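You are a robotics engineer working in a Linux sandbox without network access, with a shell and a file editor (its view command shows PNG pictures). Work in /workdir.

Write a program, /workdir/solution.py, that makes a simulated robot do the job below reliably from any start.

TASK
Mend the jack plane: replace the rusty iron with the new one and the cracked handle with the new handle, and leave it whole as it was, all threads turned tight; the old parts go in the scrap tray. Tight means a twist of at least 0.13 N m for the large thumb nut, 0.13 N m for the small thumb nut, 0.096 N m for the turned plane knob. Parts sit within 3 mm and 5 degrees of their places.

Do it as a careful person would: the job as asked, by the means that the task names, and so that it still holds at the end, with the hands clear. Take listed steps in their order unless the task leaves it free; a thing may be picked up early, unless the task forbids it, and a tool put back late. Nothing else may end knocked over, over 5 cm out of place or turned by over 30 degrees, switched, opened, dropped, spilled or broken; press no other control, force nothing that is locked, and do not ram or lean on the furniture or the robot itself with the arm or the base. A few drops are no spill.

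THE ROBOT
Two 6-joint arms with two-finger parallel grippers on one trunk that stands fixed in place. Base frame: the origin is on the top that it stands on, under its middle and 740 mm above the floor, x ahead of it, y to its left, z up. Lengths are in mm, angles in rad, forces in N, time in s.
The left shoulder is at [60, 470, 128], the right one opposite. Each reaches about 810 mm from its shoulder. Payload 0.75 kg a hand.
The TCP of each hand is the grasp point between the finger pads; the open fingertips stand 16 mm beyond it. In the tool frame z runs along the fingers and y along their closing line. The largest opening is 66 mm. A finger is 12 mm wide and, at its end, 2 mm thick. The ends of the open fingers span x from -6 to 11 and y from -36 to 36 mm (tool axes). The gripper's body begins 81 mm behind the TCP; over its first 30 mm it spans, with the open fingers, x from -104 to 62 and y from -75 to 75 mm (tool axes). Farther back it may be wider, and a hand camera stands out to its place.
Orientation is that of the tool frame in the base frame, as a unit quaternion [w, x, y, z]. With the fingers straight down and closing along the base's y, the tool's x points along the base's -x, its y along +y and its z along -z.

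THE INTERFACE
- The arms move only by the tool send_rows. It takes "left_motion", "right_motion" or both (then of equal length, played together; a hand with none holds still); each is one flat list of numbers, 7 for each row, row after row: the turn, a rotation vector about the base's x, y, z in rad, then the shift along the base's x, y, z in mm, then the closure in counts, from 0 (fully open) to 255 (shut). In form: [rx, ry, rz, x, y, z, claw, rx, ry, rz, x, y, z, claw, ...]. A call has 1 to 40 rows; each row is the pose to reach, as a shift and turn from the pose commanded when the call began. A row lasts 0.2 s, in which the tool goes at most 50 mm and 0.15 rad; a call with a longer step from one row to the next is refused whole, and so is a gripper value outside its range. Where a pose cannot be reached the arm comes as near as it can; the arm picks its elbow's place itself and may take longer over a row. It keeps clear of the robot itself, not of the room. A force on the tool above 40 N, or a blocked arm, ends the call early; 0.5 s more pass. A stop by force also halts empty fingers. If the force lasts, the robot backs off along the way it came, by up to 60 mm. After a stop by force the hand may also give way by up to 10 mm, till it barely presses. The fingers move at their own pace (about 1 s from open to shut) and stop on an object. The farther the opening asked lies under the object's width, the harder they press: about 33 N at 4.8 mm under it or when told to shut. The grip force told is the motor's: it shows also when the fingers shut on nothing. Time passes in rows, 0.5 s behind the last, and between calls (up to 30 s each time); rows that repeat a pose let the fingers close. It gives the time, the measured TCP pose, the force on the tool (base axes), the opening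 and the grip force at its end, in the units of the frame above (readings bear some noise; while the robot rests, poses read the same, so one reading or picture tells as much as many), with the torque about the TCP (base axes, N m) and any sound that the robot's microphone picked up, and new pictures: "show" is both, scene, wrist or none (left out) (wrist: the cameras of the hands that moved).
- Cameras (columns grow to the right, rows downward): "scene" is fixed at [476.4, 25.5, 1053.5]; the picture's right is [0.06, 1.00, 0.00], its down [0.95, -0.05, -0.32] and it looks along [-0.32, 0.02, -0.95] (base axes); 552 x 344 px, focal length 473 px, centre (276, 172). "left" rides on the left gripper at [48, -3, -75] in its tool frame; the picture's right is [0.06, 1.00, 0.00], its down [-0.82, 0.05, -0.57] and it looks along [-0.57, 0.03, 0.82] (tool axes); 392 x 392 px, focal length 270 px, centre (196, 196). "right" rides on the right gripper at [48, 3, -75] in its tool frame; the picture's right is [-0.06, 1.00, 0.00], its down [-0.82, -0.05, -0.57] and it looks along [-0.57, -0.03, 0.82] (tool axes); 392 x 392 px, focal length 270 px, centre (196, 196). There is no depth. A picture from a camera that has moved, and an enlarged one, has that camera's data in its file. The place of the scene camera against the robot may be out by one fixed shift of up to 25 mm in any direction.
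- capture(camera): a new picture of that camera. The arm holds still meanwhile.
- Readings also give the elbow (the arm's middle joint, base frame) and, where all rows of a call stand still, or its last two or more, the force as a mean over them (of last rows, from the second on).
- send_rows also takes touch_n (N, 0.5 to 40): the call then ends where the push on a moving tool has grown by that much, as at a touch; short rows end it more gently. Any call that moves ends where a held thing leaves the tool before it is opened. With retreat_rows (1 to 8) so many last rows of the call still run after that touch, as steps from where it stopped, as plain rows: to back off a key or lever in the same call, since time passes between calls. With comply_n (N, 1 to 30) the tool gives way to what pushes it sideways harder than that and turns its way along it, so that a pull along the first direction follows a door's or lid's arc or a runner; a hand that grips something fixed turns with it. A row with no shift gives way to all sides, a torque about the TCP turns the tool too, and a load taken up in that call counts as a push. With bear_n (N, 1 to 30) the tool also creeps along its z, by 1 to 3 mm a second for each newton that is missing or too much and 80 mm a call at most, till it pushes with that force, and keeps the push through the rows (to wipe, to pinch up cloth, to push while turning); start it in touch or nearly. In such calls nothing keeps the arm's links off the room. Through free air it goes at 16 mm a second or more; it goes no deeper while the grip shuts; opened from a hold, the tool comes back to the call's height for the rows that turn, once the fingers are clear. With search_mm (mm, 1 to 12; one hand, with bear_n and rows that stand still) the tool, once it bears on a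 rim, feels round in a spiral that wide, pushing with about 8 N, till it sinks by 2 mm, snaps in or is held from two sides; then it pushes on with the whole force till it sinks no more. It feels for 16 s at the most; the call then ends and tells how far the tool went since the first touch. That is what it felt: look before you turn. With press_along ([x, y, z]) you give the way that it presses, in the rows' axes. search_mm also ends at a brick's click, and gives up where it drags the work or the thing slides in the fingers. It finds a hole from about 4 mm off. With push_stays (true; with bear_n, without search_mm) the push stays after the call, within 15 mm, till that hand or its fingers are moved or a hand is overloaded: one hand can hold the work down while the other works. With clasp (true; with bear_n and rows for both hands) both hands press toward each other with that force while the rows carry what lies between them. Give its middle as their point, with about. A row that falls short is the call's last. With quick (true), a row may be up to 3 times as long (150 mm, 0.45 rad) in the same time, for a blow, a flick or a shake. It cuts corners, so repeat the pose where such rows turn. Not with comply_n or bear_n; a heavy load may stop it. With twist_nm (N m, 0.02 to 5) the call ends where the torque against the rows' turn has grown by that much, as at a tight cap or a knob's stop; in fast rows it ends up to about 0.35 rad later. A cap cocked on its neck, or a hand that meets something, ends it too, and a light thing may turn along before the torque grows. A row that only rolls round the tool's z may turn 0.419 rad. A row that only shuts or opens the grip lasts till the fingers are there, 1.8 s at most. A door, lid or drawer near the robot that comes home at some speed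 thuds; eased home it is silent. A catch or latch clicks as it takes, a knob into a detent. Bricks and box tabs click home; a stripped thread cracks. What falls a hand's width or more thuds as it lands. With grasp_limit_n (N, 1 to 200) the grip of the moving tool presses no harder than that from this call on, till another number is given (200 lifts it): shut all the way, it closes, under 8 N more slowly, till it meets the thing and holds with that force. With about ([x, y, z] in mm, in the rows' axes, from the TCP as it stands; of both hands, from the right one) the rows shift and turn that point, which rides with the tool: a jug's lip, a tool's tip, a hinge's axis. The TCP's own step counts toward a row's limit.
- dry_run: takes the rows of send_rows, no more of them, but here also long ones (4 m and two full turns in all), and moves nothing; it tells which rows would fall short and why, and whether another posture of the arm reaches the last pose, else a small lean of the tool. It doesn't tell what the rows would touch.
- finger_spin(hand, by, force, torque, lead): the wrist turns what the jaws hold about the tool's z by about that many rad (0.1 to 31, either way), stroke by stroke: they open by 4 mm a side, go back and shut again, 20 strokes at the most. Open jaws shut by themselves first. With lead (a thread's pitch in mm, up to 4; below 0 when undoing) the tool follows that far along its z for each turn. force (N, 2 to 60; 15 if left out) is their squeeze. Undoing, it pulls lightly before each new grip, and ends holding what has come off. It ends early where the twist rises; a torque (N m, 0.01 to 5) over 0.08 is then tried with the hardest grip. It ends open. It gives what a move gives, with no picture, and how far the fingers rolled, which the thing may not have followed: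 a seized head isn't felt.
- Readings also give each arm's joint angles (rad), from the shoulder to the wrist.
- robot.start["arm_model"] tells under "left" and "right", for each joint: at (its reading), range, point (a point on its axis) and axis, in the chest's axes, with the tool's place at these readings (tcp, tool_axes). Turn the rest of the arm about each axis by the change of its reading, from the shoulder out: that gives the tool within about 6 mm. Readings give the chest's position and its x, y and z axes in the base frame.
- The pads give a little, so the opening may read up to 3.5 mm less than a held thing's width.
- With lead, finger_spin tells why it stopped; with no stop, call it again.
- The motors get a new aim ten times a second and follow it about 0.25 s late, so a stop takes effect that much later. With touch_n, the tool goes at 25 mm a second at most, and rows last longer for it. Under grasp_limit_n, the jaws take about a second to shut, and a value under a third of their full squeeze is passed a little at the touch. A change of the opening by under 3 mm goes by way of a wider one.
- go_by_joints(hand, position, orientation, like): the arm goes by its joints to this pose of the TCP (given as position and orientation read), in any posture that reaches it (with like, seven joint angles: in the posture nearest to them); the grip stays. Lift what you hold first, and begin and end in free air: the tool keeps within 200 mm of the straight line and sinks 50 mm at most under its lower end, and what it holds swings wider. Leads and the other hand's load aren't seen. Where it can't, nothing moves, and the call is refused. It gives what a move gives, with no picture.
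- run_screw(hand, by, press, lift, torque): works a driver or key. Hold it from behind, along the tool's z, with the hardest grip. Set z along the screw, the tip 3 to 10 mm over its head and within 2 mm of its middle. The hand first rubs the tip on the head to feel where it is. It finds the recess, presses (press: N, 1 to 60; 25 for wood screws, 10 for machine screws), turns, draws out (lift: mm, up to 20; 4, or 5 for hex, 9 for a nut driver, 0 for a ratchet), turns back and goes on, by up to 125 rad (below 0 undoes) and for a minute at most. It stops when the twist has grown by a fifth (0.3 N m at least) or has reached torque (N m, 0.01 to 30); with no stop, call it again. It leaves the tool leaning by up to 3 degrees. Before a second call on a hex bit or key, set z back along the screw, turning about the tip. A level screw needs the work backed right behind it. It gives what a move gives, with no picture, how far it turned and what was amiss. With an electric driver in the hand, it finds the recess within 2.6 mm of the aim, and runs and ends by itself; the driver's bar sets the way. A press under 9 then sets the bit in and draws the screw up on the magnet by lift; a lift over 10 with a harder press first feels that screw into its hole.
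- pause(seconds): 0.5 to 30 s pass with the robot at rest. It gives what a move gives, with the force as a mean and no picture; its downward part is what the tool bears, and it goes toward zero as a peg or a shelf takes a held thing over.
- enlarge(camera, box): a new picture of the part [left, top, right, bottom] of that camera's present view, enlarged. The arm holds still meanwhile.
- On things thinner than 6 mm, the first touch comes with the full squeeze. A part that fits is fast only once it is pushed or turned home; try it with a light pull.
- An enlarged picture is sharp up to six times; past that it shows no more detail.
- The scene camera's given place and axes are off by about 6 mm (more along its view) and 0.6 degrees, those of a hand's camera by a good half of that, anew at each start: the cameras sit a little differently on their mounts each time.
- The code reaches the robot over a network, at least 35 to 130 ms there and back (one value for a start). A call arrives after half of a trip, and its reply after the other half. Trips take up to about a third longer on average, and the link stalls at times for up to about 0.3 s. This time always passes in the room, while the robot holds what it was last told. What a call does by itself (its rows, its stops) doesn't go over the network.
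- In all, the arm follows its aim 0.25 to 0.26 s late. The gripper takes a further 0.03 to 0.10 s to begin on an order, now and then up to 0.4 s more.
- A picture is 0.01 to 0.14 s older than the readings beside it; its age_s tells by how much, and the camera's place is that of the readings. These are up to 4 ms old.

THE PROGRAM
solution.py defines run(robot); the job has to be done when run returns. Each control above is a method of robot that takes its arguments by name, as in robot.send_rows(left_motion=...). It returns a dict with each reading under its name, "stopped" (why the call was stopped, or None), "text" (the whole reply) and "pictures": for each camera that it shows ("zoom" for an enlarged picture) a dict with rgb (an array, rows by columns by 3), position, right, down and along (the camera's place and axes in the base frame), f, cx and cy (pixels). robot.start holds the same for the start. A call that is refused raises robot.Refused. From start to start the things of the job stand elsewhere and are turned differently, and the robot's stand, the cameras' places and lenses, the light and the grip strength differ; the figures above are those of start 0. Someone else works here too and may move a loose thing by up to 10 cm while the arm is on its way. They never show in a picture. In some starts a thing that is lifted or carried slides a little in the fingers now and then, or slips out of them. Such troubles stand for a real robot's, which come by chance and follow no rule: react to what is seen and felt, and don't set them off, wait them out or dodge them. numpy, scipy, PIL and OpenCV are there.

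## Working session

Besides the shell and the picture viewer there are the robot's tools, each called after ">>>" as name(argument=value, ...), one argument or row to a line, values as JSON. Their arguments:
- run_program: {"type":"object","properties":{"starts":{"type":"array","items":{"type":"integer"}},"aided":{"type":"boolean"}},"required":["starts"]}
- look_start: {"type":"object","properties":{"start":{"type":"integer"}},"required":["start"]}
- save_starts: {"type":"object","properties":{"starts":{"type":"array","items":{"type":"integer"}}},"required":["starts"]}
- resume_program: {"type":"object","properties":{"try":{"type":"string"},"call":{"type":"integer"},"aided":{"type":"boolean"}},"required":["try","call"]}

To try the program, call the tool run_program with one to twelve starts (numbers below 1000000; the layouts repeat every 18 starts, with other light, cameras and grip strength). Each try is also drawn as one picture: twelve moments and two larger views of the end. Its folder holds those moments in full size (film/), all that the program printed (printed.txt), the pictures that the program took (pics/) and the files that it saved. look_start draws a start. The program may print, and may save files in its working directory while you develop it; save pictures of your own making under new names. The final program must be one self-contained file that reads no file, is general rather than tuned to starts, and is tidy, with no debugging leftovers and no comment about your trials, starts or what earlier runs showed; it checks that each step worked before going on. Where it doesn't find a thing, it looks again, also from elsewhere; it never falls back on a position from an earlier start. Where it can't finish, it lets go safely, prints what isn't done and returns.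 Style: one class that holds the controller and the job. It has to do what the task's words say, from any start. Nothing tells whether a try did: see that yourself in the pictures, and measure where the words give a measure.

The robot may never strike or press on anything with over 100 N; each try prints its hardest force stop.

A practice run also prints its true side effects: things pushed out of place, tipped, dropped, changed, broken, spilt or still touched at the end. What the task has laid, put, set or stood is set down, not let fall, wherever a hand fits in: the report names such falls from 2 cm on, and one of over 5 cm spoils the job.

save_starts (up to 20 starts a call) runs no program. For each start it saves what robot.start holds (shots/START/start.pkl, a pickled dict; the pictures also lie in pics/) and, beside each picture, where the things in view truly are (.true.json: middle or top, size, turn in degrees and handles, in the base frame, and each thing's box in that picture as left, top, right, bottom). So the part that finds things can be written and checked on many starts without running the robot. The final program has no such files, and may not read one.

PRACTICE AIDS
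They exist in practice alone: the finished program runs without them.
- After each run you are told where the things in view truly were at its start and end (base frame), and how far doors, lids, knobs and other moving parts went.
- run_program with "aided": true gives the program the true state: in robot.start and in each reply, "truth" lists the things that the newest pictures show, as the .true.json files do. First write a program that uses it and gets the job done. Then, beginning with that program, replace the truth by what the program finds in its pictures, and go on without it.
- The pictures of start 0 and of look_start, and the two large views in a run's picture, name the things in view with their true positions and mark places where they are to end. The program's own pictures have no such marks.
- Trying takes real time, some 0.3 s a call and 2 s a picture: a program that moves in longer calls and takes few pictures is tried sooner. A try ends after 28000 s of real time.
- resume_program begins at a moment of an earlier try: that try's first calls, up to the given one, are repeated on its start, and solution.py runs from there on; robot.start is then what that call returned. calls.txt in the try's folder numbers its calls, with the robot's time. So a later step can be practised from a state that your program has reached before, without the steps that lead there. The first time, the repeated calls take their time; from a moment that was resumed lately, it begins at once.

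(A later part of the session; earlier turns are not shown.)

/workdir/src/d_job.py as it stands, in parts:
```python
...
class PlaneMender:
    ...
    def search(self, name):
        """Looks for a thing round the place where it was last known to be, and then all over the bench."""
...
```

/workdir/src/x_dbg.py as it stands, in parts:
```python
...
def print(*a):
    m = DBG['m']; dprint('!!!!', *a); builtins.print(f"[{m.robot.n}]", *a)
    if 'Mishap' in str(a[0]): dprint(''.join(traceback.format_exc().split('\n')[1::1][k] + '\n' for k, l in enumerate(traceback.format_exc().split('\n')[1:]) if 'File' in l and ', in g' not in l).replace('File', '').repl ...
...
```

```bash
cd /workdir && cat src/x_dbg.py src/x_probe.py src/x_exp2.py src/x_drop.py
```

```text
# ---- development only
import pickle, time, traceback, builtins, base64
np.set_printoptions(suppress=True, linewidth=200, precision=2)
DBG = {"n": 0, "log": [], "m": None, "tag": "", "quiet": 0, "k": 0, "out": open('log.txt', 'w')}
def dprint(*a): builtins.print(*a, file=DBG['out'], flush=True)
def print(*a):
    m = DBG['m']; dprint('!!!!', *a); builtins.print(f"[{m.robot.n}]", *a)
    if 'Mishap' in str(a[0]): dprint(''.join(traceback.format_exc().split('\n')[1::1][k] + '\n' for k, l in enumerate(traceback.format_exc().split('\n')[1:]) if 'File' in l and ', in g' not in l).replace('File', '').replace('solution.py', ''))
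def ddraw(c, mesh, view, cover, tag, s=2):
    im = cv2.resize(np.ascontiguousarray(c['rgb']), None, fx=s, fy=s, interpolation=cv2.INTER_CUBIC)
    for u, v in (outline(c, mesh, view, cover, 3, 3000)['places'] + .5) * s - .5:
        cv2.circle(im, (int(u * 16), int(v * 16)), 12, (0, 255, 255), -1, cv2.LINE_AA, 4)
    cv2.putText(im, tag, (5, 18), 0, .6, (255, 255, 0), 2)
    cv2.imwrite(f"o{DBG['n']:03d}.jpg", im[..., ::-1]); DBG['n'] += 1
_best_fit = best_fit
def best_fit(picture, mesh, centre, spread, cover=None, starts=1):
    r = _best_fit(picture, mesh, centre, spread, cover, starts); d = step_of(inv(centre) @ r[0])
    if 'candidates' not in DBG['tag']:
        dprint(f"   fit o{DBG['n']:03d} {DBG['tag']} share {r[1]:.2f} step", np.degrees(d[:3]).round(1), d[3:].round(1))
        ddraw(picture, mesh, r[0], cover, f"{DBG['n']} {DBG['tag']} {r[1]:.2f}")
    return r
class Spy:
    def __init__(s, robot): s.r = robot; s.start = robot.start; s.Refused = robot.Refused; s.n = 0
    def __getattr__(s, k):
        f = getattr(s.r, k)
        def g(**kw):
            r = f(**kw); s.n += 1
            DBG['log'].append((s.n, k, {a: b for a, b in kw.items()}, {a: b for a, b in r.items() if a not in ('pictures',)}))
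            odd = [l for l in r.get('text', '').split('\n') if not l.startswith(('left_', 'right_', 'chest', 'time', 'left joints', 'right joints', 'truth', 'picture'))]
            if r.get('stopped') or k != 'dry_run' and any('heard' in l or 'leant' in l or 'press' in l or 'reach' in l for l in odd): dprint(f'  [{s.n}]', k, {a: b for a, b in kw.items() if 'motion' not in a}, 'STOP', ' / '.join(odd)[:300])
            return r
        return g
def wrap(name, show=lambda *a, **k: ''):
    f = getattr(PlaneMender, name)
    def g(self, *a, **k):
        DBG['tag'] = name + ' ' + ' '.join(x for x in a if isinstance(x, str))
        tag = DBG['tag']; n0 = self.robot.n
        r = f(self, *a, **k)
        t = show(self, r, *a, **k)
        if t is not None: dprint(f"[{n0}-{self.robot.n} t{self.now['time']:.0f}]", tag, t)
        return r
    g.__name__ = name
    setattr(PlaneMender, name, g)
def _miss(self, r, hand, goal, *a, **k):
    g = gap(self.tool(hand), goal)
    return f"at {goal[:3, 3].round(0)} miss {np.degrees(g[:3]).round(1)} {g[3:].round(1)} F {self.now[hand + '_contact_force']} w {self.opening(hand)}"
def _pl(P): return f"{P[:3, 3].round(1)} y{heading(P):.1f} t{tilt(P):.1f}"
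TN = {'plane': 'jack plane', 'tray': 'scrap tray', 'new iron': 'new iron', 'new handle': 'new handle', 'cap': 'lever cap', 'large nut': 'large thumb nut', 'small nut': 'small thumb nut', 'rusty iron': 'rusty iron', 'cracked handle': 'cracked handle', 'knob': 'turned plane knob'}
def tru(m, *names):
    return ' | '.join(f"{t['name'][:9]} {t['centre']} {t['yaw']} {t['tilt']}".replace('.0', '') for t in m.now.get('truth', []) if 'centre' in t and t['name'] in [TN.get(n) for n in names])
for _n in ('settle', 'glide', 'travel'): wrap(_n, _miss)
wrap('thread', lambda m, r, hand, name, *a, **k: f"h {m.height(name):.1f} off {(inv(m.places['plane'] @ PARTS[name]['seat']) @ m.place_of(name))[:2, 3].round(1)} F {m.now[hand + '_contact_force']}")
for _n in ('confirm', 'inspect'): wrap(_n, lambda *a, **k: None)
wrap('candidates', lambda m, r, name, *a: ' ; '.join(_pl(c[0]) for c in r[:3]) + ' TRUE ' + tru(m, name))
wrap('study', lambda m, r, hand, name: f"{r} {_pl(m.place_of(name))} fitted {name in m.fitted} TRUE {tru(m, name)}")
wrap('gauge', lambda m, r, name, *a: 'None' if r is None else _pl(inv(m.places['plane'] @ PARTS[name]['seat']) @ r))
wrap('plan', lambda m, r, *a: 'None' if r is None else f"{r[0]} tool tilt {180 - tilt(m.place_of(a[0]) @ r[1]):.0f} -> {_pl(r[2])}")
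wrap('chart', lambda m, r, *a: cv2.imwrite('chart.png', np.uint8(np.clip(128 + m.margins, 0, 255) * (abs(m.margins) > 6))) and str([m.arms[h]['elbow room'] for h in HANDS]))
wrap('look', lambda m, r, hand, name: tru(m, name, DBG.get('part')) + (f" grip {np.degrees(turn_of(inv(DBG['g0']) @ m.held[hand][1])).round(1)} {m.held[hand][1][:3, 3].round(1)} h {m.height(m.held[hand][0]):.1f}" if hand in m.held else ''))
wrap('take', lambda m, r, hand, *a: DBG.update(g0=m.held[hand][1]) or str(m.held[hand][1][:3, 3]))
wrap('tug', lambda m, r, hand: f"{r} F {m.now[hand + '_contact_force']}")
wrap('close', lambda m, r, hand, *a: f"w {m.opening(hand)} G {m.now[hand + '_grasp_force']}")
wrap('roll', lambda m, r, hand, *a, **k: f"{r} j5 {m.joints(hand)[5]:.3f} lag {m.aims[hand][5] - m.joints(hand)[5]:.3f} Tz {m.now[hand + '_torque'][2]} F {m.now[hand + '_contact_force']} turns {m.turns.get(DBG.get('part'), 0):.2f}")
wrap('anchor', lambda m, r, hand: f"{m.tool(hand)[:3, 3]} F {m.now[hand + '_contact_force']}")
wrap('wrist_for', lambda m, r, *a: f"{r[0]} {r[1]:.1f} {r[2]:.1f}")
def save(m, name):
    pickle.dump((DBG['k'], m.robot.n, {a: b for a, b in m.__dict__.items() if a not in ('robot', 'now')} | ({'pictures': []} if DBG['k'] > 2 else {'pictures': [{a: b for a, b in p.items() if a not in ('soft', 'tones')} for p in m.pictures]}), DBG.get('g0')), open(name, 'wb'))
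_attempt, _recover = PlaneMender.attempt, PlaneMender.recover
def attempt(m, step, name):
    k = DBG['k']
    if k < DBG.get('first', 0) or (k >= globals().get('LAST', 99) and step.__name__ != 'withdraw'): DBG['k'] += 1; return True
    save(m, f'state{k}.pkl'); DBG['part'] = name
    dprint(f'==== {k} {step.__name__} {name} call {m.robot.n} t {m.now["time"]} real {time.strftime("%X")}')
    if DBG.pop('recover', 0): m.recover(name)
    r = _attempt(m, step, name); DBG['k'] += 1
    return r
def recover(m, name, tries=1):
    save(m, f"state{DBG['k']}r{m.robot.n}.pkl"); dprint('---- recover', name, m.lost); _recover(m, name, tries)
PlaneMender.attempt, PlaneMender.recover = attempt, recover
def run(robot):
    if "STATE" in globals():
        m = PlaneMender.__new__(PlaneMender); m.robot = Spy(robot); m.now = robot.start
        DBG['first'], m.robot.n, d, DBG['g0'] = pickle.loads(base64.b64decode(STATE)); m.failures = Counter(); m.__dict__.update(d); DBG['recover'] = globals().get('RECOVER', 0)
    else: m = PlaneMender(Spy(robot))
    DBG['m'] = m
    try:
        exp(m) if 'exp' in globals() else m.mend()
        if 'after' in globals(): after(m)
    except Exception: builtins.print(traceback.format_exc()[-1500:]); dprint(traceback.format_exc()); save(m, 'crash.pkl')
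    pickle.dump(DBG['log'], open('log.pkl', 'wb'))


def after(m):
    for name in ("large nut", "small nut"):
        if name not in m.fitted: continue
        DBG['part'] = name
        hand, low, high = m.wrist_for(name)
        m.approach(hand, name, m.round_grip(hand, name, 0.3))
        m.close(hand, name, PARTS[name]["width"])
        j0, out = m.joints(hand)[5], []
        for k in range(40):
            m.roll(hand, m.aims[hand][5] - 0.008); t = (m.joints(hand)[5] - m.aims[hand][5]) * 10.4
            out.append(f"{1000 * (j0 - m.joints(hand)[5]):.0f}:{t:.2f}/{m.now[hand + '_torque'][2]:.2f}")
            if t > 0.27: break
        dprint('PROBE', name, ' '.join(out))
        m.set_opening(hand, PARTS[name]["width"] + GAPE); m.anchor(hand); m.rise(hand, 40)
    m.park(m.busy)


def exp(m):
    for h in HANDS: m.prepare(h)
    m.locate("plane")
    def yaw(name):
        T = {t['name']: t for t in m.now['truth'] if 'centre' in t}
        return f"nut {(T[TN[name]]['yaw'] - T['jack plane']['yaw']) % 360:.0f} z{T[TN[name]]['centre'][2]:.0f} plane {T['jack plane']['yaw']:.0f} {T['jack plane']['centre'][:2]}"
    for name in ("large nut", "small nut"):
        DBG['part'] = name
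        hand, low, high = m.wrist_for(name)
        m.approach(hand, name, m.round_grip(hand, name, 0.3))
        for cyc, sign in enumerate([-1] * 9 + [1] * 3):
            m.regrip(hand, name, 0.3); y = yaw(name)
            j0, lag, tz = m.joints(hand)[5], [], []
            for k in range(16):
                m.send(hand, [m.aims[hand] + sign * 0.02 * np.eye(6)[5]] * 2)
                lag.append((m.joints(hand)[5] - m.aims[hand][5]) * 10.4); tz.append(m.now[hand + '_torque'][2])
            dprint('PROBE', name, y, f"| dj5 {np.degrees(m.joints(hand)[5] - j0):.0f} lag {np.mean(lag[2:9]):.2f} {np.mean(lag[9:]):.2f} sd {np.std(lag[2:]):.2f} Tz {np.mean(tz[2:9]):.2f} {np.mean(tz[9:]):.2f} sd {np.std(tz[2:]):.2f} G {m.now[hand + '_grasp_force']} F {m.now[hand + '_contact_force']}")
        m.set_opening(hand, PARTS[name]["width"] + GAPE); m.anchor(hand); m.rise(hand, 40)
    m.park(m.busy)


_send = PlaneMender.send
def send(m, hand, aims, **o):
    if 'rng' not in DBG: DBG['rng'] = np.random.default_rng(int(abs(sum(m.robot.start['pictures']['scene']['position'])) * 100)); DBG['drops'] = []
    rng = DBG['rng']
    if hand in m.held and len(aims) > 14 and not o and m.held[hand][0] not in DBG['drops'] and len(DBG['drops']) < DROPS and not m.on_bolt(m.held[hand][0]) and norm((m.tool(hand, aims[-1]) - m.tool(hand))[:2, 3]) > 40 and rng.random() < CHANCE:
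        k = rng.integers(4, len(aims) - 4); name = m.held[hand][0]; DBG['drops'].append(name)
        origin = forward(m.arms[hand], m.aims[hand])[0]; w = 255 * (1 - (m.opening(hand) + 8) / 66)
        if k > 34: _send(m, hand, aims[:k - 10]); aims = aims[k - 10:]; k = 10; origin = forward(m.arms[hand], m.aims[hand])[0]
        rows = [np.r_[gap(origin, forward(m.arms[hand], a)[0]), 255 if i < k - 2 else w] for i, a in enumerate(aims[:k + 3])]
        m.now = m.robot.send_rows(**{hand + '_motion': np.ravel(rows).tolist()}); m.aims[hand] = aims[k + 2]
        _send(m, hand, [m.aims[hand]])
        raise RuntimeError(f"INJECTED drop of {name} from {m.place_of(name)[:3, 3].round()}")
    return _send(m, hand, aims, **o)
PlaneMender.send = send
DROPS, CHANCE = 3, 0.3
```

```bash
cd /workdir && sed -n 290,560p src/d_job.py
```

```text
        hand, camera = picture["hand"], self.camera(picture)
        meshes = [placed(finger_mesh(picture["opening"]), inv(self.mounts[hand]))]
        if hand in self.held and self.held[hand][0] != name:
            meshes.append(placed(MESHES[self.held[hand][0]], inv(self.mounts[hand]) @ self.held[hand][1]))
        if name in self.places:
            meshes += [placed(self.whole(other), inv(camera) @ place) for other, place in self.places.items()
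                       if other not in (name, "tray", "rest") and norm((place - self.places[name])[:2, 3]) < 170]
        return joined(*meshes)

    def confirm(self, name, picture, starts=1, leniency=0.0):
        """Fits a thing near its known place in a picture and corrects it and the arm; tells if it is there."""
        hand, joints = picture["hand"], picture["joints"]
        slots, change = np.r_[self.slots[hand], self.slots[name]], abs(joints - self.looked[hand])
        self.spread[self.slots[hand], self.slots[hand]] += (ARM_DRIFT ** 2 * min(1, 0.02 + change.max())
                                                            + REACH_DRIFT ** 2 * min(1, change[:3].max()))
        self.looked[hand] = joints

        def view_with(step):
            tool = bent(self.arms[hand], joints, self.errors[hand] + step[:21])[0]
            return inv(tool @ self.mounts[hand]) @ self.places[name] @ nudge(step[21:])

        centre = view_with(np.zeros(27))
        slopes = np.transpose([step_of(inv(centre) @ view_with(step)) for step in np.eye(27) * 1e-4]) / 1e-4
        spread = slopes @ self.spread[np.ix_(slots, slots)] @ slopes.T + camera_spread(centre, 0.06, 0.2)
        view, share, left = best_fit(picture, self.whole(name), centre, spread, self.cover(picture, name), starts)
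        if share < 0.68 - FAINT.get(name, 0) - leniency:
            return False
        gain = self.spread[:, slots] @ slopes.T @ inv(spread)
        step = gain @ step_of(inv(centre) @ view)
        self.spread -= gain @ (spread - left) @ gain.T
        for side in HANDS:
            self.errors[side] = self.errors[side] + step[self.slots[side]]
        for thing in self.places:
            self.places[thing] = self.places[thing] @ nudge(step[self.slots[thing]])
        return True

    def shows(self, picture, name):
        """The share of a thing that lies in a picture and not behind the fingers."""
        points = moved(inv(self.camera(picture)) @ self.places[name], SKINS[name]["points"][::9])
        return np.mean(within(picture, pixels(picture, points)) & ~hidden(points, self.cover(picture, None)))

    def evidence(self, picture, name=None):
        """What each pixel says for or against each tone; nothing where the hand or another thing explains it."""
        camera = self.camera(picture)
        blind = silhouette(picture, self.cover(picture, None), 4)
        if "tones" not in picture:
            picture["tones"] = tone_maps(picture, camera, blind)
        for other in self.places.keys() - {name}:
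            mesh = placed(self.whole(other), inv(camera) @ self.places[other])
            for tone in set(mesh["paint"]):
                alike = picture["tones"][tone] + (tone in (PLAIN, DARK)) * picture["tones"][GREY] > 0.2
                blind = blind | silhouette(picture, mesh, 4, tone) & alike
        return {tone: (2 * suits - 1) * ~blind for tone, suits in picture["tones"].items()}

    def look(self, hand, name):
        """Takes a picture, checks the hand's load in it and corrects the place of a thing that may have been nudged."""
        picture, slots = self.photo(hand), self.slots[name]
        if hand in self.held:
            self.inspect(picture)
        self.spread[np.ix_(slots, slots)] += own_spread(self.places[name], (0, 0, 0.23), (0.7, 0.7, 0))
        if not self.confirm(name, picture) and not self.confirm(name, picture, 15, 0.07):
            self.lost.add(name)
            raise RuntimeError(f"the {name} is not where it was")
        return picture

    def holds(self, hand):
        return abs(self.opening(hand) - span(*self.held[hand]) + 1.5) < 3.5

    def inspect(self, picture):
        """Measures how the load sits in the fingers."""
        hand = picture["hand"]
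        (name, grip), mount = self.held[hand], self.mounts[hand]
        cover = self.cover(picture, name)
        if not self.holds(hand):
            raise RuntimeError(f"the {name} has left the fingers")
        degrees, mm = ((0.3, 0.3, 0.1), (0.1, 0.1, 1.5)) if name in self.turns else ((0.7, 2, 0.7), (1.2, 0.3, 1.2))
        for starts, slack in ((1, 1), (20, 4)):
            spread = camera_spread(grip, slack * np.array(degrees), slack * np.array(mm))
            view, share, _ = best_fit(picture, MESHES[name], inv(mount) @ grip, spread, cover, starts)
            if share > 0.72 - FAINT.get(name, 0):
                break
        if share < 0.5 - FAINT.get(name, 0):
            raise RuntimeError(f"the {name} is not seen in the fingers")
        self.held[hand] = name, mount @ view

    def gauge(self, name, picture):
        """Where a part on the plane is seen to be, or None."""
        plane = inv(self.camera(picture)) @ self.places["plane"]
        cover = joined(self.cover(picture, None), placed(self.whole("plane", name), plane))
        spread = np.diag(np.r_[np.radians([2, 2, 3]), 1, 1, 3] ** 2)
        view, share, _ = best_fit(picture, MESHES[name], plane @ PARTS[name]["seat"], spread, cover, 6)
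        return self.camera(picture) @ view if share > 0.65 else None

    def seated(self, name, place):
        """Whether a part at that place sits on its seat."""
        off = inv(self.places["plane"] @ PARTS[name]["seat"]) @ place
        return norm(off[:3, 3]) < 2.8 and (tilt(off) if name in self.turns else np.degrees(norm(turn_of(off)))) < 4

    # ----------------------------------------------------------------------- finding
    def viewpoints(self, hand, point, height):
        """Poses of the tool, so high over the bench, from which its camera sees the point; the easiest first."""
        points, poses = self.obstacles(), []
        for yaw, back in product(range(0, 360, 30), (0.0, 0.25, 0.5)):
            tool = pose((*point[:2], 0), yaw) @ gripping((-back * height, 0, height))
            joints = self.solve(hand, tool)
            if joints is not None and self.clearance(tool, OPEN, points, self.held.get(hand)) > 30:
                cost = 4 * abs(back - 0.22) + abs(joints - self.joints(hand)).max() / 3
                poses.append((cost + self.strain(hand, tool, OPEN, points, 0), tool))
        return [tool for _, tool in sorted(poses, key=lambda pair: pair[0])]

    def nearest_hand(self, name):
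        return min(self.held or HANDS, key=lambda hand: norm(self.place_of(name)[:2, 3] - SHOULDERS[hand]))

    def views(self, hand, point, heights):
        """Pictures of a point on the bench from these heights, each from another side."""
        used = []
        if hand not in self.held:
            self.set_opening(hand, OPEN)
        for height in heights:
            tools = self.viewpoints(hand, point, height)
            tools.sort(key=lambda tool: any(norm(turn_of(inv(tool) @ other)) < 1 for other in used))
            if tools:
                used.append(tools[0])
                self.travel(hand, tools[0])
                yield self.photo(hand)

    def overview(self):
        """Pictures that together show the whole bench, from one hand and then the other."""
        for hand in sorted(HANDS, key=lambda hand: hand != self.busy):
            side = np.sign(SHOULDERS[hand][1])
            if hand not in self.held:
                self.set_opening(hand, OPEN)
            for x, y, yaw in OUTLOOKS:
                self.travel(hand, gripping((x, side * y, 300), side * yaw))
                yield self.photo(hand)

    def candidates(self, name, pictures):
        """Where a thing may be, going by these pictures: places with their pictures, the likeliest first."""
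        yaws = np.arange(0, 360, 360 if "nut" in name else 12 if name in PARTS else 6)
        rests = [(rest, self.whole(name)) for rest in resting(name)]
        if name == "new iron":
            rests.append((ON_REST, joined(MESHES[name], MESHES["rest"])))
        if "handle" in name:
            rests += [(pose((0, 0, 11), roll=roll), MESHES[name]) for roll in (65, -65)]
        elif name in PARTS:
            rests += [(pose((0, 0, height)) @ rests[0][0], MESHES[name]) for height in (20, 40)]
        guesses, found = [], []
        for picture in pictures:
            camera, evidence = self.camera(picture), self.evidence(picture, name)
            for rest, mesh in rests:
                guesses += [(score, place @ rest, picture, evidence, mesh)
                            for score, place in sightings(picture, camera, evidence, placed(mesh, rest), yaws)]
            if name in PARTS and "plane" in self.places and len(pictures) == 1:
                guesses.append((1, self.places["plane"] @ PARTS[name]["seat"], picture, evidence, MESHES[name]))
        for _, place, picture, evidence, mesh in sorted(guesses, key=lambda guess: -guess[0])[:16]:
            camera, spread = self.camera(picture), own_spread(place, 7 if name in PARTS else 3, 5)
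            view, share, _ = best_fit(picture, mesh, inv(camera) @ place, spread, self.cover(picture, name), 6)
            found.append((share * likeness(picture, evidence, placed(mesh, view)), camera @ view, picture))
        return [find[1:] for find in sorted(found, key=lambda find: -find[0]) if find[0] > 0.35]

    def adopt(self, name, place, picture):
        """Takes a sighting as a thing's place; tells whether the picture bears it out."""
        if name in PARTS:
            self.assume(name, place, 8, 15)
        else:
            self.assume(name, levelled(name, place), (0.1, 0.1, 4), (25, 25, 0.2))
        return self.confirm(name, picture, 12)

    def study(self, hand, name):
        """Looks at a thing closely from several sides; tells whether it is there."""
        picture, rise = None, 70 * (hand in self.held)
        for picture in self.views(hand, self.places[name][:3, 3], np.add((200, 170, 150), rise)):
            if not self.confirm(name, picture, 12):
                return False
        if picture is not None and name in PARTS:
            self.classify(name, picture)
        return picture is not None

    def classify(self, name, picture):
        """Notes what a part rests on, where that is its seat, the bench, the tray or the iron's rest."""
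        place = self.places[name]
        if name in self.turns and self.on_bolt(name) and self.height(name) < PARTS[name]["entry"]:
            self.turns[name] = np.clip(self.height(name) / PITCH, 0, TURNS)
        elif not self.seated(name, place):
            floors = (4,) if self.in_tray(name) else (0, 12) if name == "new iron" else (0,)
            flat = min((levelled(name, place, floor) for floor in floors), key=lambda flat: abs((flat - place)[2, 3]))
            alone = self.rooms(name, [flat], 1)[0] > 4
            if abs((flat - place)[2, 3]) < 5 + 3 * alone and posture(name, place)[1] < 4 + 11 * alone:
                self.assume(name, flat, (0.2, 0.2, 2), (3, 3, 0.3))
                self.confirm(name, picture, 4)
            if name == "new iron" and abs((ON_REST - place)[2, 3]) < 5 and "rest" not in self.places:
                self.assume("rest", self.places[name], 0, 0)
            return
        self.fitted.add(name)
        del self.places[name]

    def search(self, name):
        """Looks for a thing round the place where it was last known to be, and then all over the bench."""
        last = self.places.get(name)
        nearby = [] if last is None else self.views(self.nearest_hand(name), last[:3, 3], (280, 240, 260, 220))
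        for picture in chain(nearby, self.overview()):
            for place, _ in self.candidates(name, [picture])[:1]:
                if name == "new iron" and last is not None and abs(heading(inv(last) @ place)) > 90:
                    place = place @ pose(yaw=180)
                if self.adopt(name, place, picture) and self.study(self.nearest_hand(name), name):
                    return self.lost.discard(name)
                if last is not None:
                    self.places[name] = last
        raise RuntimeError(f"the {name} is not to be found")

    def sight(self, name):
        """Looks for a thing in the pictures of the whole bench."""
        if any(self.adopt(name, *candidate) for candidate in self.candidates(name, self.pictures)[:3]):
            for picture in sorted(self.pictures, key=lambda picture: -self.shows(picture, name)):
                if self.shows(picture, name) > 0.6:
                    self.confirm(name, picture, 8)
        else:
            self.places.pop(name, None)

    def chart(self):
        """Maps how far each point of the grid lies inside the bench's mat, and if an elbow has a wall behind it."""
        self.bare |= cKDTree(self.obstacles()[:, :2]).query(GRID, distance_upper_bound=30)[0] < 30
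        for picture in self.pictures:
            mat = from_above(picture, self.camera(picture), self.evidence(picture)[MAT] > 0) > 0.5
            self.bare |= cv2.morphologyEx(np.uint8(mat), cv2.MORPH_OPEN, np.ones((6, 6))) > 0
        inside, outside = (cv2.distanceTransform(np.uint8(side), cv2.DIST_L2, 5) for side in (self.bare, ~self.bare))
        self.margins = CELL * (inside - outside)
        for picture in self.pictures[::len(OUTLOOKS)]:
            if picture["tones"][PALE][len(picture["rgb"]) // 2:].mean() < 0.15:
                self.arms[picture["hand"]]["elbow room"] = 150

    def prepare(self, hand):
        """Brings a hand to its place of waiting and finds its camera's seat."""
        self.play(hand, np.linspace(self.joints(hand), self.solve(hand, PARKED[hand]), 8)[1:])
        self.anchor(hand)
        for yaw in (0, 40, -40, 170):
            if yaw:
                self.travel(hand, PARKED[hand] @ pose(yaw=yaw))
            if self.calibrate(hand):
                return
        raise RuntimeError(f"the {hand} camera does not make out the fingers")

    def locate(self, *names):
        """Finds things in the pictures of the whole bench and then looks at each of them closely."""
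        self.pictures = self.pictures or list(self.overview())
        for name in names:
            self.sight(name)
        self.chart()
        for name in sorted(names, key=lambda name: name not in self.places):
            hands = sorted(HANDS, key=lambda hand: hand != self.busy) if name == "plane" else [None]
            if name not in self.places or not all(self.study(hand or self.nearest_hand(name), name) for hand in hands):
                self.search(name)
        self.chart()

    def survey(self):
        """Finds the plane, the tray and the new handle, and learns the arms' errors from them."""
        for hand in HANDS:
            self.prepare(hand)
        self.pictures = []
        self.locate("plane", "tray", "new handle")
```

```bash
cd /workdir && sed -n 95,250p src/b_parts.py; grep -h PROBE runs/030_*/log.txt | cut -c1-170 | head -26
```

```text
IRON_SEAT = pose((STUD - 0.4, 0, 15.5), 0, -RAMP)
NUT = {"lying": pose(), "weight": 0.4, "grips": grips_round(2.5), "torque": 0.2}
ON_REST = pose((0, 0, 14))
IRON = {"seat": IRON_SEAT, "lying": pose((0, 0, 2)), "width": 47.4, "entry": 39.5, "weight": 1.74,
        "grips": grips_across((47.5, 0, -6), ((0, 0), (-12, 0.3))) + grips_across((47.5, 0, -1.2), ((0, 2),))
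        + grips_across((0, 0, -6), ((0, 3), (15, 3.2), (-15, 3.2)))
        + [grip for x in (0, -20, 20, -45) for grip in grips_across((x, 0, -1.2), ((0, 4 + abs(x) / 40),))]}
HANDLE = {"seat": pose((ROD, 0, 6)), "lying": pose(), "width": 23.8, "waist": 40.3, "entry": 102, "weight": 0.7,
          "grips": grips_across((0, 0, 66), ((0, 0), (20, 0.6), (-20, 0.6))) + grips_by_waist()}
PARTS = {
    "large nut": {**NUT, "mesh": nut_mesh(14.9, 9.2), "seat": pose((STUD, 0, 43)), "width": 29.6, "entry": 9},
    "small nut": {**NUT, "mesh": nut_mesh(11, 8.2), "seat": pose((ROD, 0, 100)), "width": 22, "entry": 8},
    "knob": {"mesh": knob_mesh(), "seat": pose((KNOB, 0, 6)), "width": 40, "grips": grips_round(32), "torque": 0.16},
    "cap": {"mesh": cap_mesh(), "seat": pose((STUD, 0, 17.8)), "lying": pose((0, 0, 0.1), 0, 12.5), "width": 43.7,
            "entry": 34.5, "weight": 3.0, "grips": grips_across((-2, 0, 11), ((0, 0),))},
    "rusty iron": {**IRON, "mesh": iron_mesh(RUST)},
    "new iron": {**IRON, "mesh": iron_mesh(STEEL)},
    "cracked handle": {**HANDLE, "mesh": handle_mesh(GREY)},
    "new handle": {**HANDLE, "mesh": handle_mesh(WOOD)},
}
MESHES = {"plane": body_mesh(), "tray": tray_mesh(), "rest": rest_mesh(), "stand": stand_mesh(),
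          **{name: part["mesh"] for name, part in PARTS.items()}}
SKINS = {name: skin(stand_mesh(22), 12.0) if name == "stand" else skin(mesh, 4.0) for name, mesh in MESHES.items()}
FOOTPRINTS = {name: SKINS[name]["points"][::len(SKINS[name]["points"]) // 60] for name in PARTS}


def resting(name):
    """The ways in which a thing may rest on the bench, the usual one first."""
    if name not in PARTS:
        return [pose()]
    if "iron" in name:
        return [PARTS[name]["lying"]]
    sides = [] if "nut" in name else [pose((0, 0, PARTS[name]["width"] / 2), roll=roll) for roll in (90, -90)]
    return [PARTS[name]["lying"], *sides, pose((0, 0, MESHES[name]["a"][:, 2].max()), roll=180)]


def posture(name, place):
    """The way of resting that is nearest to that place, and by how many degrees it is off."""
    rest = min(resting(name), key=lambda rest: tilt(place @ inv(rest)))
    return rest, tilt(place @ inv(rest))


def levelled(name, place, floor=0.0):
    """The nearest place at which a thing rests flat on a floor at that height."""
    rest = posture(name, place)[0]
    return pose((*place[:2, 3], floor), heading(place @ inv(rest))) @ rest


def span(name, grip):
    """A part's width between the fingers."""
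    return PARTS[name]["waist" if "waist" in PARTS[name] and abs(grip[1, 1]) < 0.5 else "width"]


def landing(name, target, grip):
    """The tool's pose for setting a part down at the target, raised where the fingertips would touch first."""
    tips = moved(target @ grip, [(x, y, FINGERTIP) for x in (-2, 8) for y in (-30, 30)])[:, 2].min()
    floor = min(moved(target, MESHES[name]["a"])[:, 2].min(), 4)
    return pose((0, 0, max(floor + 2 - tips, 0))) @ target @ grip


# --------------------------------------------------------------------------- the arms
STIFFNESS = 1000 * np.array([43, 265, 227, 10, 37, 10.4])
HAND_BOXES = (((-28, -76, -118), (28, 76, -81)), ((-104, -27, -160), (0, 27, -93)), ((0, -16, -105), (63, 16, -69)),
              ((-45, -45, -250), (45, 45, -100)))
HAND_CORNERS = np.array([corner for box in HAND_BOXES for corner in product(*zip(*box))] + [(0, 0, FINGERTIP)])


def arm_of(model, chest):
    """The six turning joints of an arm in the base frame, with the first and the last counted alike on both arms."""
    used = [k for k, axis in enumerate(model["axis"]) if norm(axis) > 0.5]
    axes = unit(np.array(model["axis"])[used])
    tool = pose(np.add(model["tcp"], chest))
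    tool[:3, :3] = Rotation.from_matrix(np.transpose(model["tool_axes"])).as_matrix()
    signs = np.sign([-axes[0, 2], 1, 1, 1, 1, -axes[5] @ tool[:3, 2]])
    axes *= signs[:, None]
    return {"used": used, "signs": signs, "at": signs * np.array(model["at"])[used], "tool": tool, "axes": axes,
            "range": np.sort(signs[:, None] * np.array(model["range"])[used]), "elbow room": 22,
            "points": np.array(model["point"])[used] + chest, "cross": np.cross(np.eye(3), axes[:, None])}


def forward(arm, joints):
    """The tool's pose, and how it turns and shifts with each joint."""
    angles = (joints - arm["at"])[:, None, None]
    turns = np.eye(3) + np.sin(angles) * arm["cross"] + (1 - np.cos(angles)) * (arm["cross"] @ arm["cross"])
    links = np.tile(np.eye(4), (6, 1, 1))
    links[:, :3, :3], links[:, :3, 3] = turns, arm["points"] - np.einsum("kij,kj->ki", turns, arm["points"])
    frames = np.array(list(accumulate(links, np.matmul)))
    tool = frames[-1] @ arm["tool"]
    axes = np.einsum("kij,kj->ki", frames[:, :3, :3], arm["axes"])
    points = np.einsum("kij,kj->ki", frames[:, :3, :3], arm["points"]) + frames[:, :3, 3]
    return tool, np.c_[axes, np.cross(axes, tool[:3, 3] - points)].T


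def bent(arm, joints, errors):
    """The tool's true pose, given the errors: joint offsets, sag, the tool's seat and the shoulder's place."""
    slopes = forward(arm, joints)[1]
    tool = forward(arm, joints + errors[:6] + errors[6:12] * slopes[5] / 400)[0] @ nudge(errors[12:18])
    tool[:3, 3] += errors[18:]
    return tool, slopes


def gap(start, end):
    """The turn and the shift, in base axes, that lead from one pose to another."""
    return np.r_[turn_of(end[:3, :3] @ start[:3, :3].T), end[:3, 3] - start[:3, 3]]


def backward(arm, goal, errors, near=None):
    """The joint angles that bring the tool to the goal, or None."""
    out = goal[:3, 3] - 200 * goal[:3, 2] - arm["points"][1]
    if not 150 < norm(out) < 596:
        return None
    if near is None:
        joints = np.array([-np.arctan2(out[1], out[0]), 0.2, 1.5, 0, 1.4, 0])
        joints[5] = -np.radians(heading(inv(forward(arm, joints)[0]) @ goal))
    else:
        joints = np.array(near)
    for _ in range(25):
        tool, slopes = bent(arm, joints, errors)
        step = np.linalg.solve(slopes, gap(tool, goal))
        joints += step / max(1, abs(step).max() / 0.6)
        if abs(step).max() < 1e-4:
            joints[5] = (joints[5] + np.pi) % (2 * np.pi) - np.pi
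            inside = (joints > arm["range"][:, 0] + 0.03) & (joints < arm["range"][:, 1] - 0.03)
            elbow_out = np.cross(slopes[3:, 1] - slopes[3:, 2], slopes[:3, 1])[1] * np.sign(arm["points"][1, 1])
            return joints if inside.all() and joints[4] > 0.3 and elbow_out < arm["elbow room"] else None
    return None


def friction(arm, joints):
    """How far the aim must lead each joint to move it down (first row) or up (second row)."""
    reach = abs(forward(arm, joints)[1][5, 1])
    return np.array([[-3.5, -5 - 0.078 * reach, -11.5, -1.5, -2.2, -3], [3, -5, 0, 1.5, 2.2, 3]]) / 1000


def quietest_step(slopes, miss):
    """The step of some of the joints that leaves the least miss, given that each moved joint scatters."""
    steps = [np.linalg.lstsq(slopes * chosen, miss, rcond=None)[0] * chosen
             for chosen in np.array(list(product((0, 1), repeat=6)))[1:]]
    scatter = (0.0016 * norm(slopes, axis=0)) ** 2
    return min(steps, key=lambda step: norm(slopes @ step - miss) ** 2 + scatter @ (step != 0))


def hand_gaps(points, opening):
    """The least distance of points, given in the tool's frame, from the fingers and from the rest of the hand."""
    x, y, z = points[:, 0], abs(points[:, 1]), points[:, 2]
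    back = FINGERTIP - z
    fingers = np.max([-back, -81 - z, opening / 2 - y, 0.92 * (y - opening / 2 - 2.5 - 0.42 * back),
                      x - 9 - 0.19 * back, 0.94 * (-x - 3 - 0.34 * back)], axis=0)
    return fingers.min(initial=99), min(box_gap(points, low, high) for low, high in HAND_BOXES)


def box_gap(points, low, high):
    beyond = np.maximum(np.subtract(low, points), np.subtract(points, high))
    return (norm(np.maximum(beyond, 0), axis=1) + np.minimum(beyond.max(axis=1), 0)).min(initial=99)
PROBE large nut nut 0 z50 plane 113 [164.0, -20.0] | dj5 -17 lag 0.13 0.15 sd 0.02 Tz 0.11 0.15 sd 0.03 G 32.6 F [0.2, 1.7, 0.4]
PROBE large nut nut 343 z50 plane 113 [164.0, -20.0] | dj5 -17 lag 0.21 0.23 sd 0.03 Tz 0.20 0.24 sd 0.04 G 32.8 F [1.6, 1.2, 0.5]
PROBE large nut nut 327 z50 plane 113 [164.0, -20.0] | dj5 -16 lag 0.24 0.30 sd 0.04 Tz 0.29 0.37 sd 0.05 G 32.9 F [1.3, 2.6, 0.6]
PROBE large nut nut 315 z50 plane 113 [164.0, -20.0] | dj5 -17 lag 0.14 0.18 sd 0.06 Tz 0.14 0.22 sd 0.09 G 33.2 F [0.6, -2.1, -0.2]
PROBE large nut nut 313 z50 plane 113 [164.0, -20.0] | dj5 -17 lag 0.17 0.11 sd 0.05 Tz 0.21 0.14 sd 0.06 G 32.7 F [0.3, -1.7, 0.4]
PROBE large nut nut 310 z50 plane 113 [164.0, -20.0] | dj5 -18 lag 0.21 0.13 sd 0.05 Tz 0.30 0.19 sd 0.06 G 32.7 F [0.4, 2.2, 1.7]
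PROBE large nut nut 305 z50 plane 112 [164.0, -20.0] | dj5 -17 lag 0.23 0.25 sd 0.04 Tz 0.34 0.37 sd 0.05 G 33.0 F [-0.1, 1.2, -0.5]
PROBE large nut nut 295 z50 plane 111 [164.0, -20.0] | dj5 -16 lag 0.16 0.25 sd 0.06 Tz 0.26 0.39 sd 0.09 G 32.9 F [0.4, 1.2, 0.8]
PROBE large nut nut 288 z50 plane 110 [164.0, -20.0] | dj5 -17 lag 0.08 0.14 sd 0.05 Tz 0.16 0.24 sd 0.07 G 32.6 F [1.0, 2.0, 0.1]
PROBE large nut nut 286 z50 plane 110 [164.0, -20.0] | dj5 17 lag -0.30 -0.21 sd 0.06 Tz -0.20 -0.12 sd 0.06 G 32.4 F [0.0, -0.3, 0.9]
PROBE large nut nut 290 z50 plane 110 [164.0, -20.0] | dj5 18 lag -0.23 -0.20 sd 0.05 Tz -0.12 -0.07 sd 0.03 G 33.2 F [0.4, -0.6, 0.1]
PROBE large nut nut 308 z50 plane 110 [164.0, -20.0] | dj5 18 lag -0.17 -0.18 sd 0.04 Tz -0.04 -0.03 sd 0.02 G 33.4 F [0.0, 0.0, 3.6]
PROBE small nut nut 0 z107 plane 110 [164.0, -20.0] | dj5 -17 lag 0.19 0.26 sd 0.04 Tz 0.16 0.23 sd 0.04 G 32.9 F [0.7, 0.6, -0.1]
PROBE small nut nut 347 z107 plane 110 [164.0, -20.0] | dj5 -17 lag 0.20 0.24 sd 0.04 Tz 0.22 0.34 sd 0.07 G 32.6 F [-0.2, 3.3, -0.4]
PROBE small nut nut 341 z107 plane 110 [164.0, -20.0] | dj5 -17 lag 0.10 0.21 sd 0.06 Tz 0.11 0.28 sd 0.10 G 33.1 F [-1.2, 1.0, 4.1]
PROBE small nut nut 339 z107 plane 110 [164.0, -20.0] | dj5 -17 lag 0.10 0.19 sd 0.07 Tz 0.10 0.23 sd 0.09 G 33.1 F [-0.1, 3.4, 0.2]
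PROBE small nut nut 338 z107 plane 110 [164.0, -20.0] | dj5 -17 lag 0.09 0.11 sd 0.05 Tz 0.10 0.19 sd 0.07 G 32.6 F [0.2, -0.3, 1.8]
PROBE small nut nut 336 z107 plane 110 [164.0, -20.0] | dj5 -17 lag 0.04 0.12 sd 0.06 Tz 0.11 0.17 sd 0.07 G 33.0 F [0.2, -0.7, 0.3]
PROBE small nut nut 336 z107 plane 110 [164.0, -20.0] | dj5 -17 lag 0.06 0.08 sd 0.05 Tz 0.14 0.14 sd 0.05 G 32.8 F [1.4, -1.1, 2.6]
PROBE small nut nut 335 z107 plane 110 [164.0, -20.0] | dj5 -18 lag 0.13 0.09 sd 0.04 Tz 0.16 0.13 sd 0.04 G 32.8 F [-0.2, 1.8, 0.5]
PROBE small nut nut 334 z107 plane 110 [164.0, -20.0] | dj5 -17 lag 0.13 0.09 sd 0.04 Tz 0.15 0.11 sd 0.06 G 32.5 F [-0.2, -0.9, 0.1]
PROBE small nut nut 334 z107 plane 109 [164.0, -20.0] | dj5 17 lag -0.14 -0.22 sd 0.06 Tz -0.09 -0.21 sd 0.08 G 33.0 F [-0.8, 1.0, 2.8]
PROBE small nut nut 337 z107 plane 109 [164.0, -20.0] | dj5 17 lag -0.18 -0.15 sd 0.07 Tz -0.10 -0.12 sd 0.06 G 33.2 F [0.5, 2.3, 0.8]
PROBE small nut nut 338 z107 plane 109 [164.0, -20.0] | dj5 17 lag -0.18 -0.14 sd 0.05 Tz -0.13 -0.09 sd 0.04 G 33.0 F [0.3, 0.9, 0.0]
PROBE large nut nut 0 z50 plane 73 [154.0, 81.0] | dj5 -17 lag 0.12 0.14 sd 0.02 Tz 0.08 0.13 sd 0.03 G 31.0 F [-0.5, -2.3, 0.3]
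PROBE large nut nut 343 z50 plane 73 [154.0, 81.0] | dj5 -17 lag 0.15 0.19 sd 0.02 Tz 0.18 0.24 sd 0.04 G 30.7 F [0.7, -3.4, 2.0]
```

```bash
cd /workdir && python3 - <<'E'
import re,glob,numpy as np
for f in sorted(glob.glob('runs/027_*/log.txt')+glob.glob('runs/028_*/log.txt')):
    step=None; out={}
    for l in open(f):
        if l.startswith('===='): step=int(l.split()[1])
        m=re.search(r'roll (left|right) (True|False) j5 (\S+) lag (\S+) Tz (\S+) .* turns (\S+)',l)
        if m and step in (3,8,9,12) and m[2]=='True': out.setdefault((step,m[1][0],float(m[3])>0),[]).append(float(m[5]))
    print(f[5:17],' '.join(f"{k[0]}{k[1]}{'+' if k[2] else '-'}:{np.mean(v):.2f}±{np.std(v):.2f}" for k,v in sorted(out.items()) if k[0] in (8,12)))
E
grep -h PROBE runs/030_*/log.txt | cut -c7-120 | tail -48 | awk '{print $1,$4,$11,$12,"Tz",$19,$20,$22,$24}' | column -c 200
```

```text
027_start101 8l-:0.01±0.03 8l+:-0.01±0.02 12l-:0.03±0.03 12l+:-0.01±0.02
027_start102 8r-:0.03±0.01 8r+:-0.01±0.02 12l-:0.04±0.02 12l+:-0.01±0.03
027_start103 8l-:0.03±0.02 8l+:0.01±0.02 12l-:0.02±0.02 12l+:-0.00±0.02
027_start104 8l-:0.03±0.02 8l+:-0.01±0.02 12l-:0.03±0.02 12l+:-0.02±0.01
027_start105 8l-:0.03±0.03 8l+:-0.02±0.02 12l-:0.02±0.03 12l+:-0.01±0.03
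027_start106 8r-:0.02±0.03 8r+:-0.00±0.01
027_start107 8r-:0.04±0.03 8r+:-0.00±0.03 12l-:0.03±0.03 12l+:0.01±0.02
027_start93/ 8l-:0.02±0.02 8l+:-0.00±0.02 12l-:0.02±0.02 12l+:-0.01±0.02
027_start95/ 8l-:0.03±0.02 8l+:-0.01±0.01 12l-:0.04±0.03 12l+:-0.01±0.02
027_start97/ 8r-:0.04±0.03 8r+:-0.01±0.01 12r-:0.03±0.04 12r+:-0.01±0.02
027_start98/ 8l-:0.03±0.02 8l+:-0.02±0.02 12l-:0.02±0.02 12l+:-0.01±0.02
027_start99/ 8l-:0.04±0.02 8l+:-0.01±0.02 12l-:0.03±0.04 12l+:-0.01±0.01
028_start108 8r-:0.02±0.02 8r+:-0.00±0.02 12l-:0.03±0.03 12l+:-0.01±0.02
028_start109 8l-:0.03±0.03 8l+:-0.02±0.02 12l-:0.03±0.02 12l+:-0.00±0.01
028_start110 8l-:0.02±0.03 8l+:-0.01±0.02
028_start111 8l+:0.10±0.05
028_start112 8l+:0.01±0.00 8r-:0.02±0.01 8r+:0.01±0.02 12l-:0.03±0.02 12l+:-0.02±0.02
028_start113 8l-:0.00±0.02 8l+:-0.01±0.02
028_start114 
028_start115 8r-:0.04±0.03 8r+:-0.02±0.01 12r-:0.02±0.02 12r+:-0.01±0.02
028_start116 8l-:0.17±0.06 8l+:0.13±0.05
028_start117 8l-:0.02±0.02 8l+:-0.01±0.02 12l-:0.01±0.03 12l+:-0.03±0.02
028_start118 8l-:0.03±0.03 8l+:-0.01±0.03 12l-:0.04±0.02 12l+:-0.00±0.03
028_start119 8l-:0.03±0.02 8l+:-0.02±0.02bash: column: command not found
```

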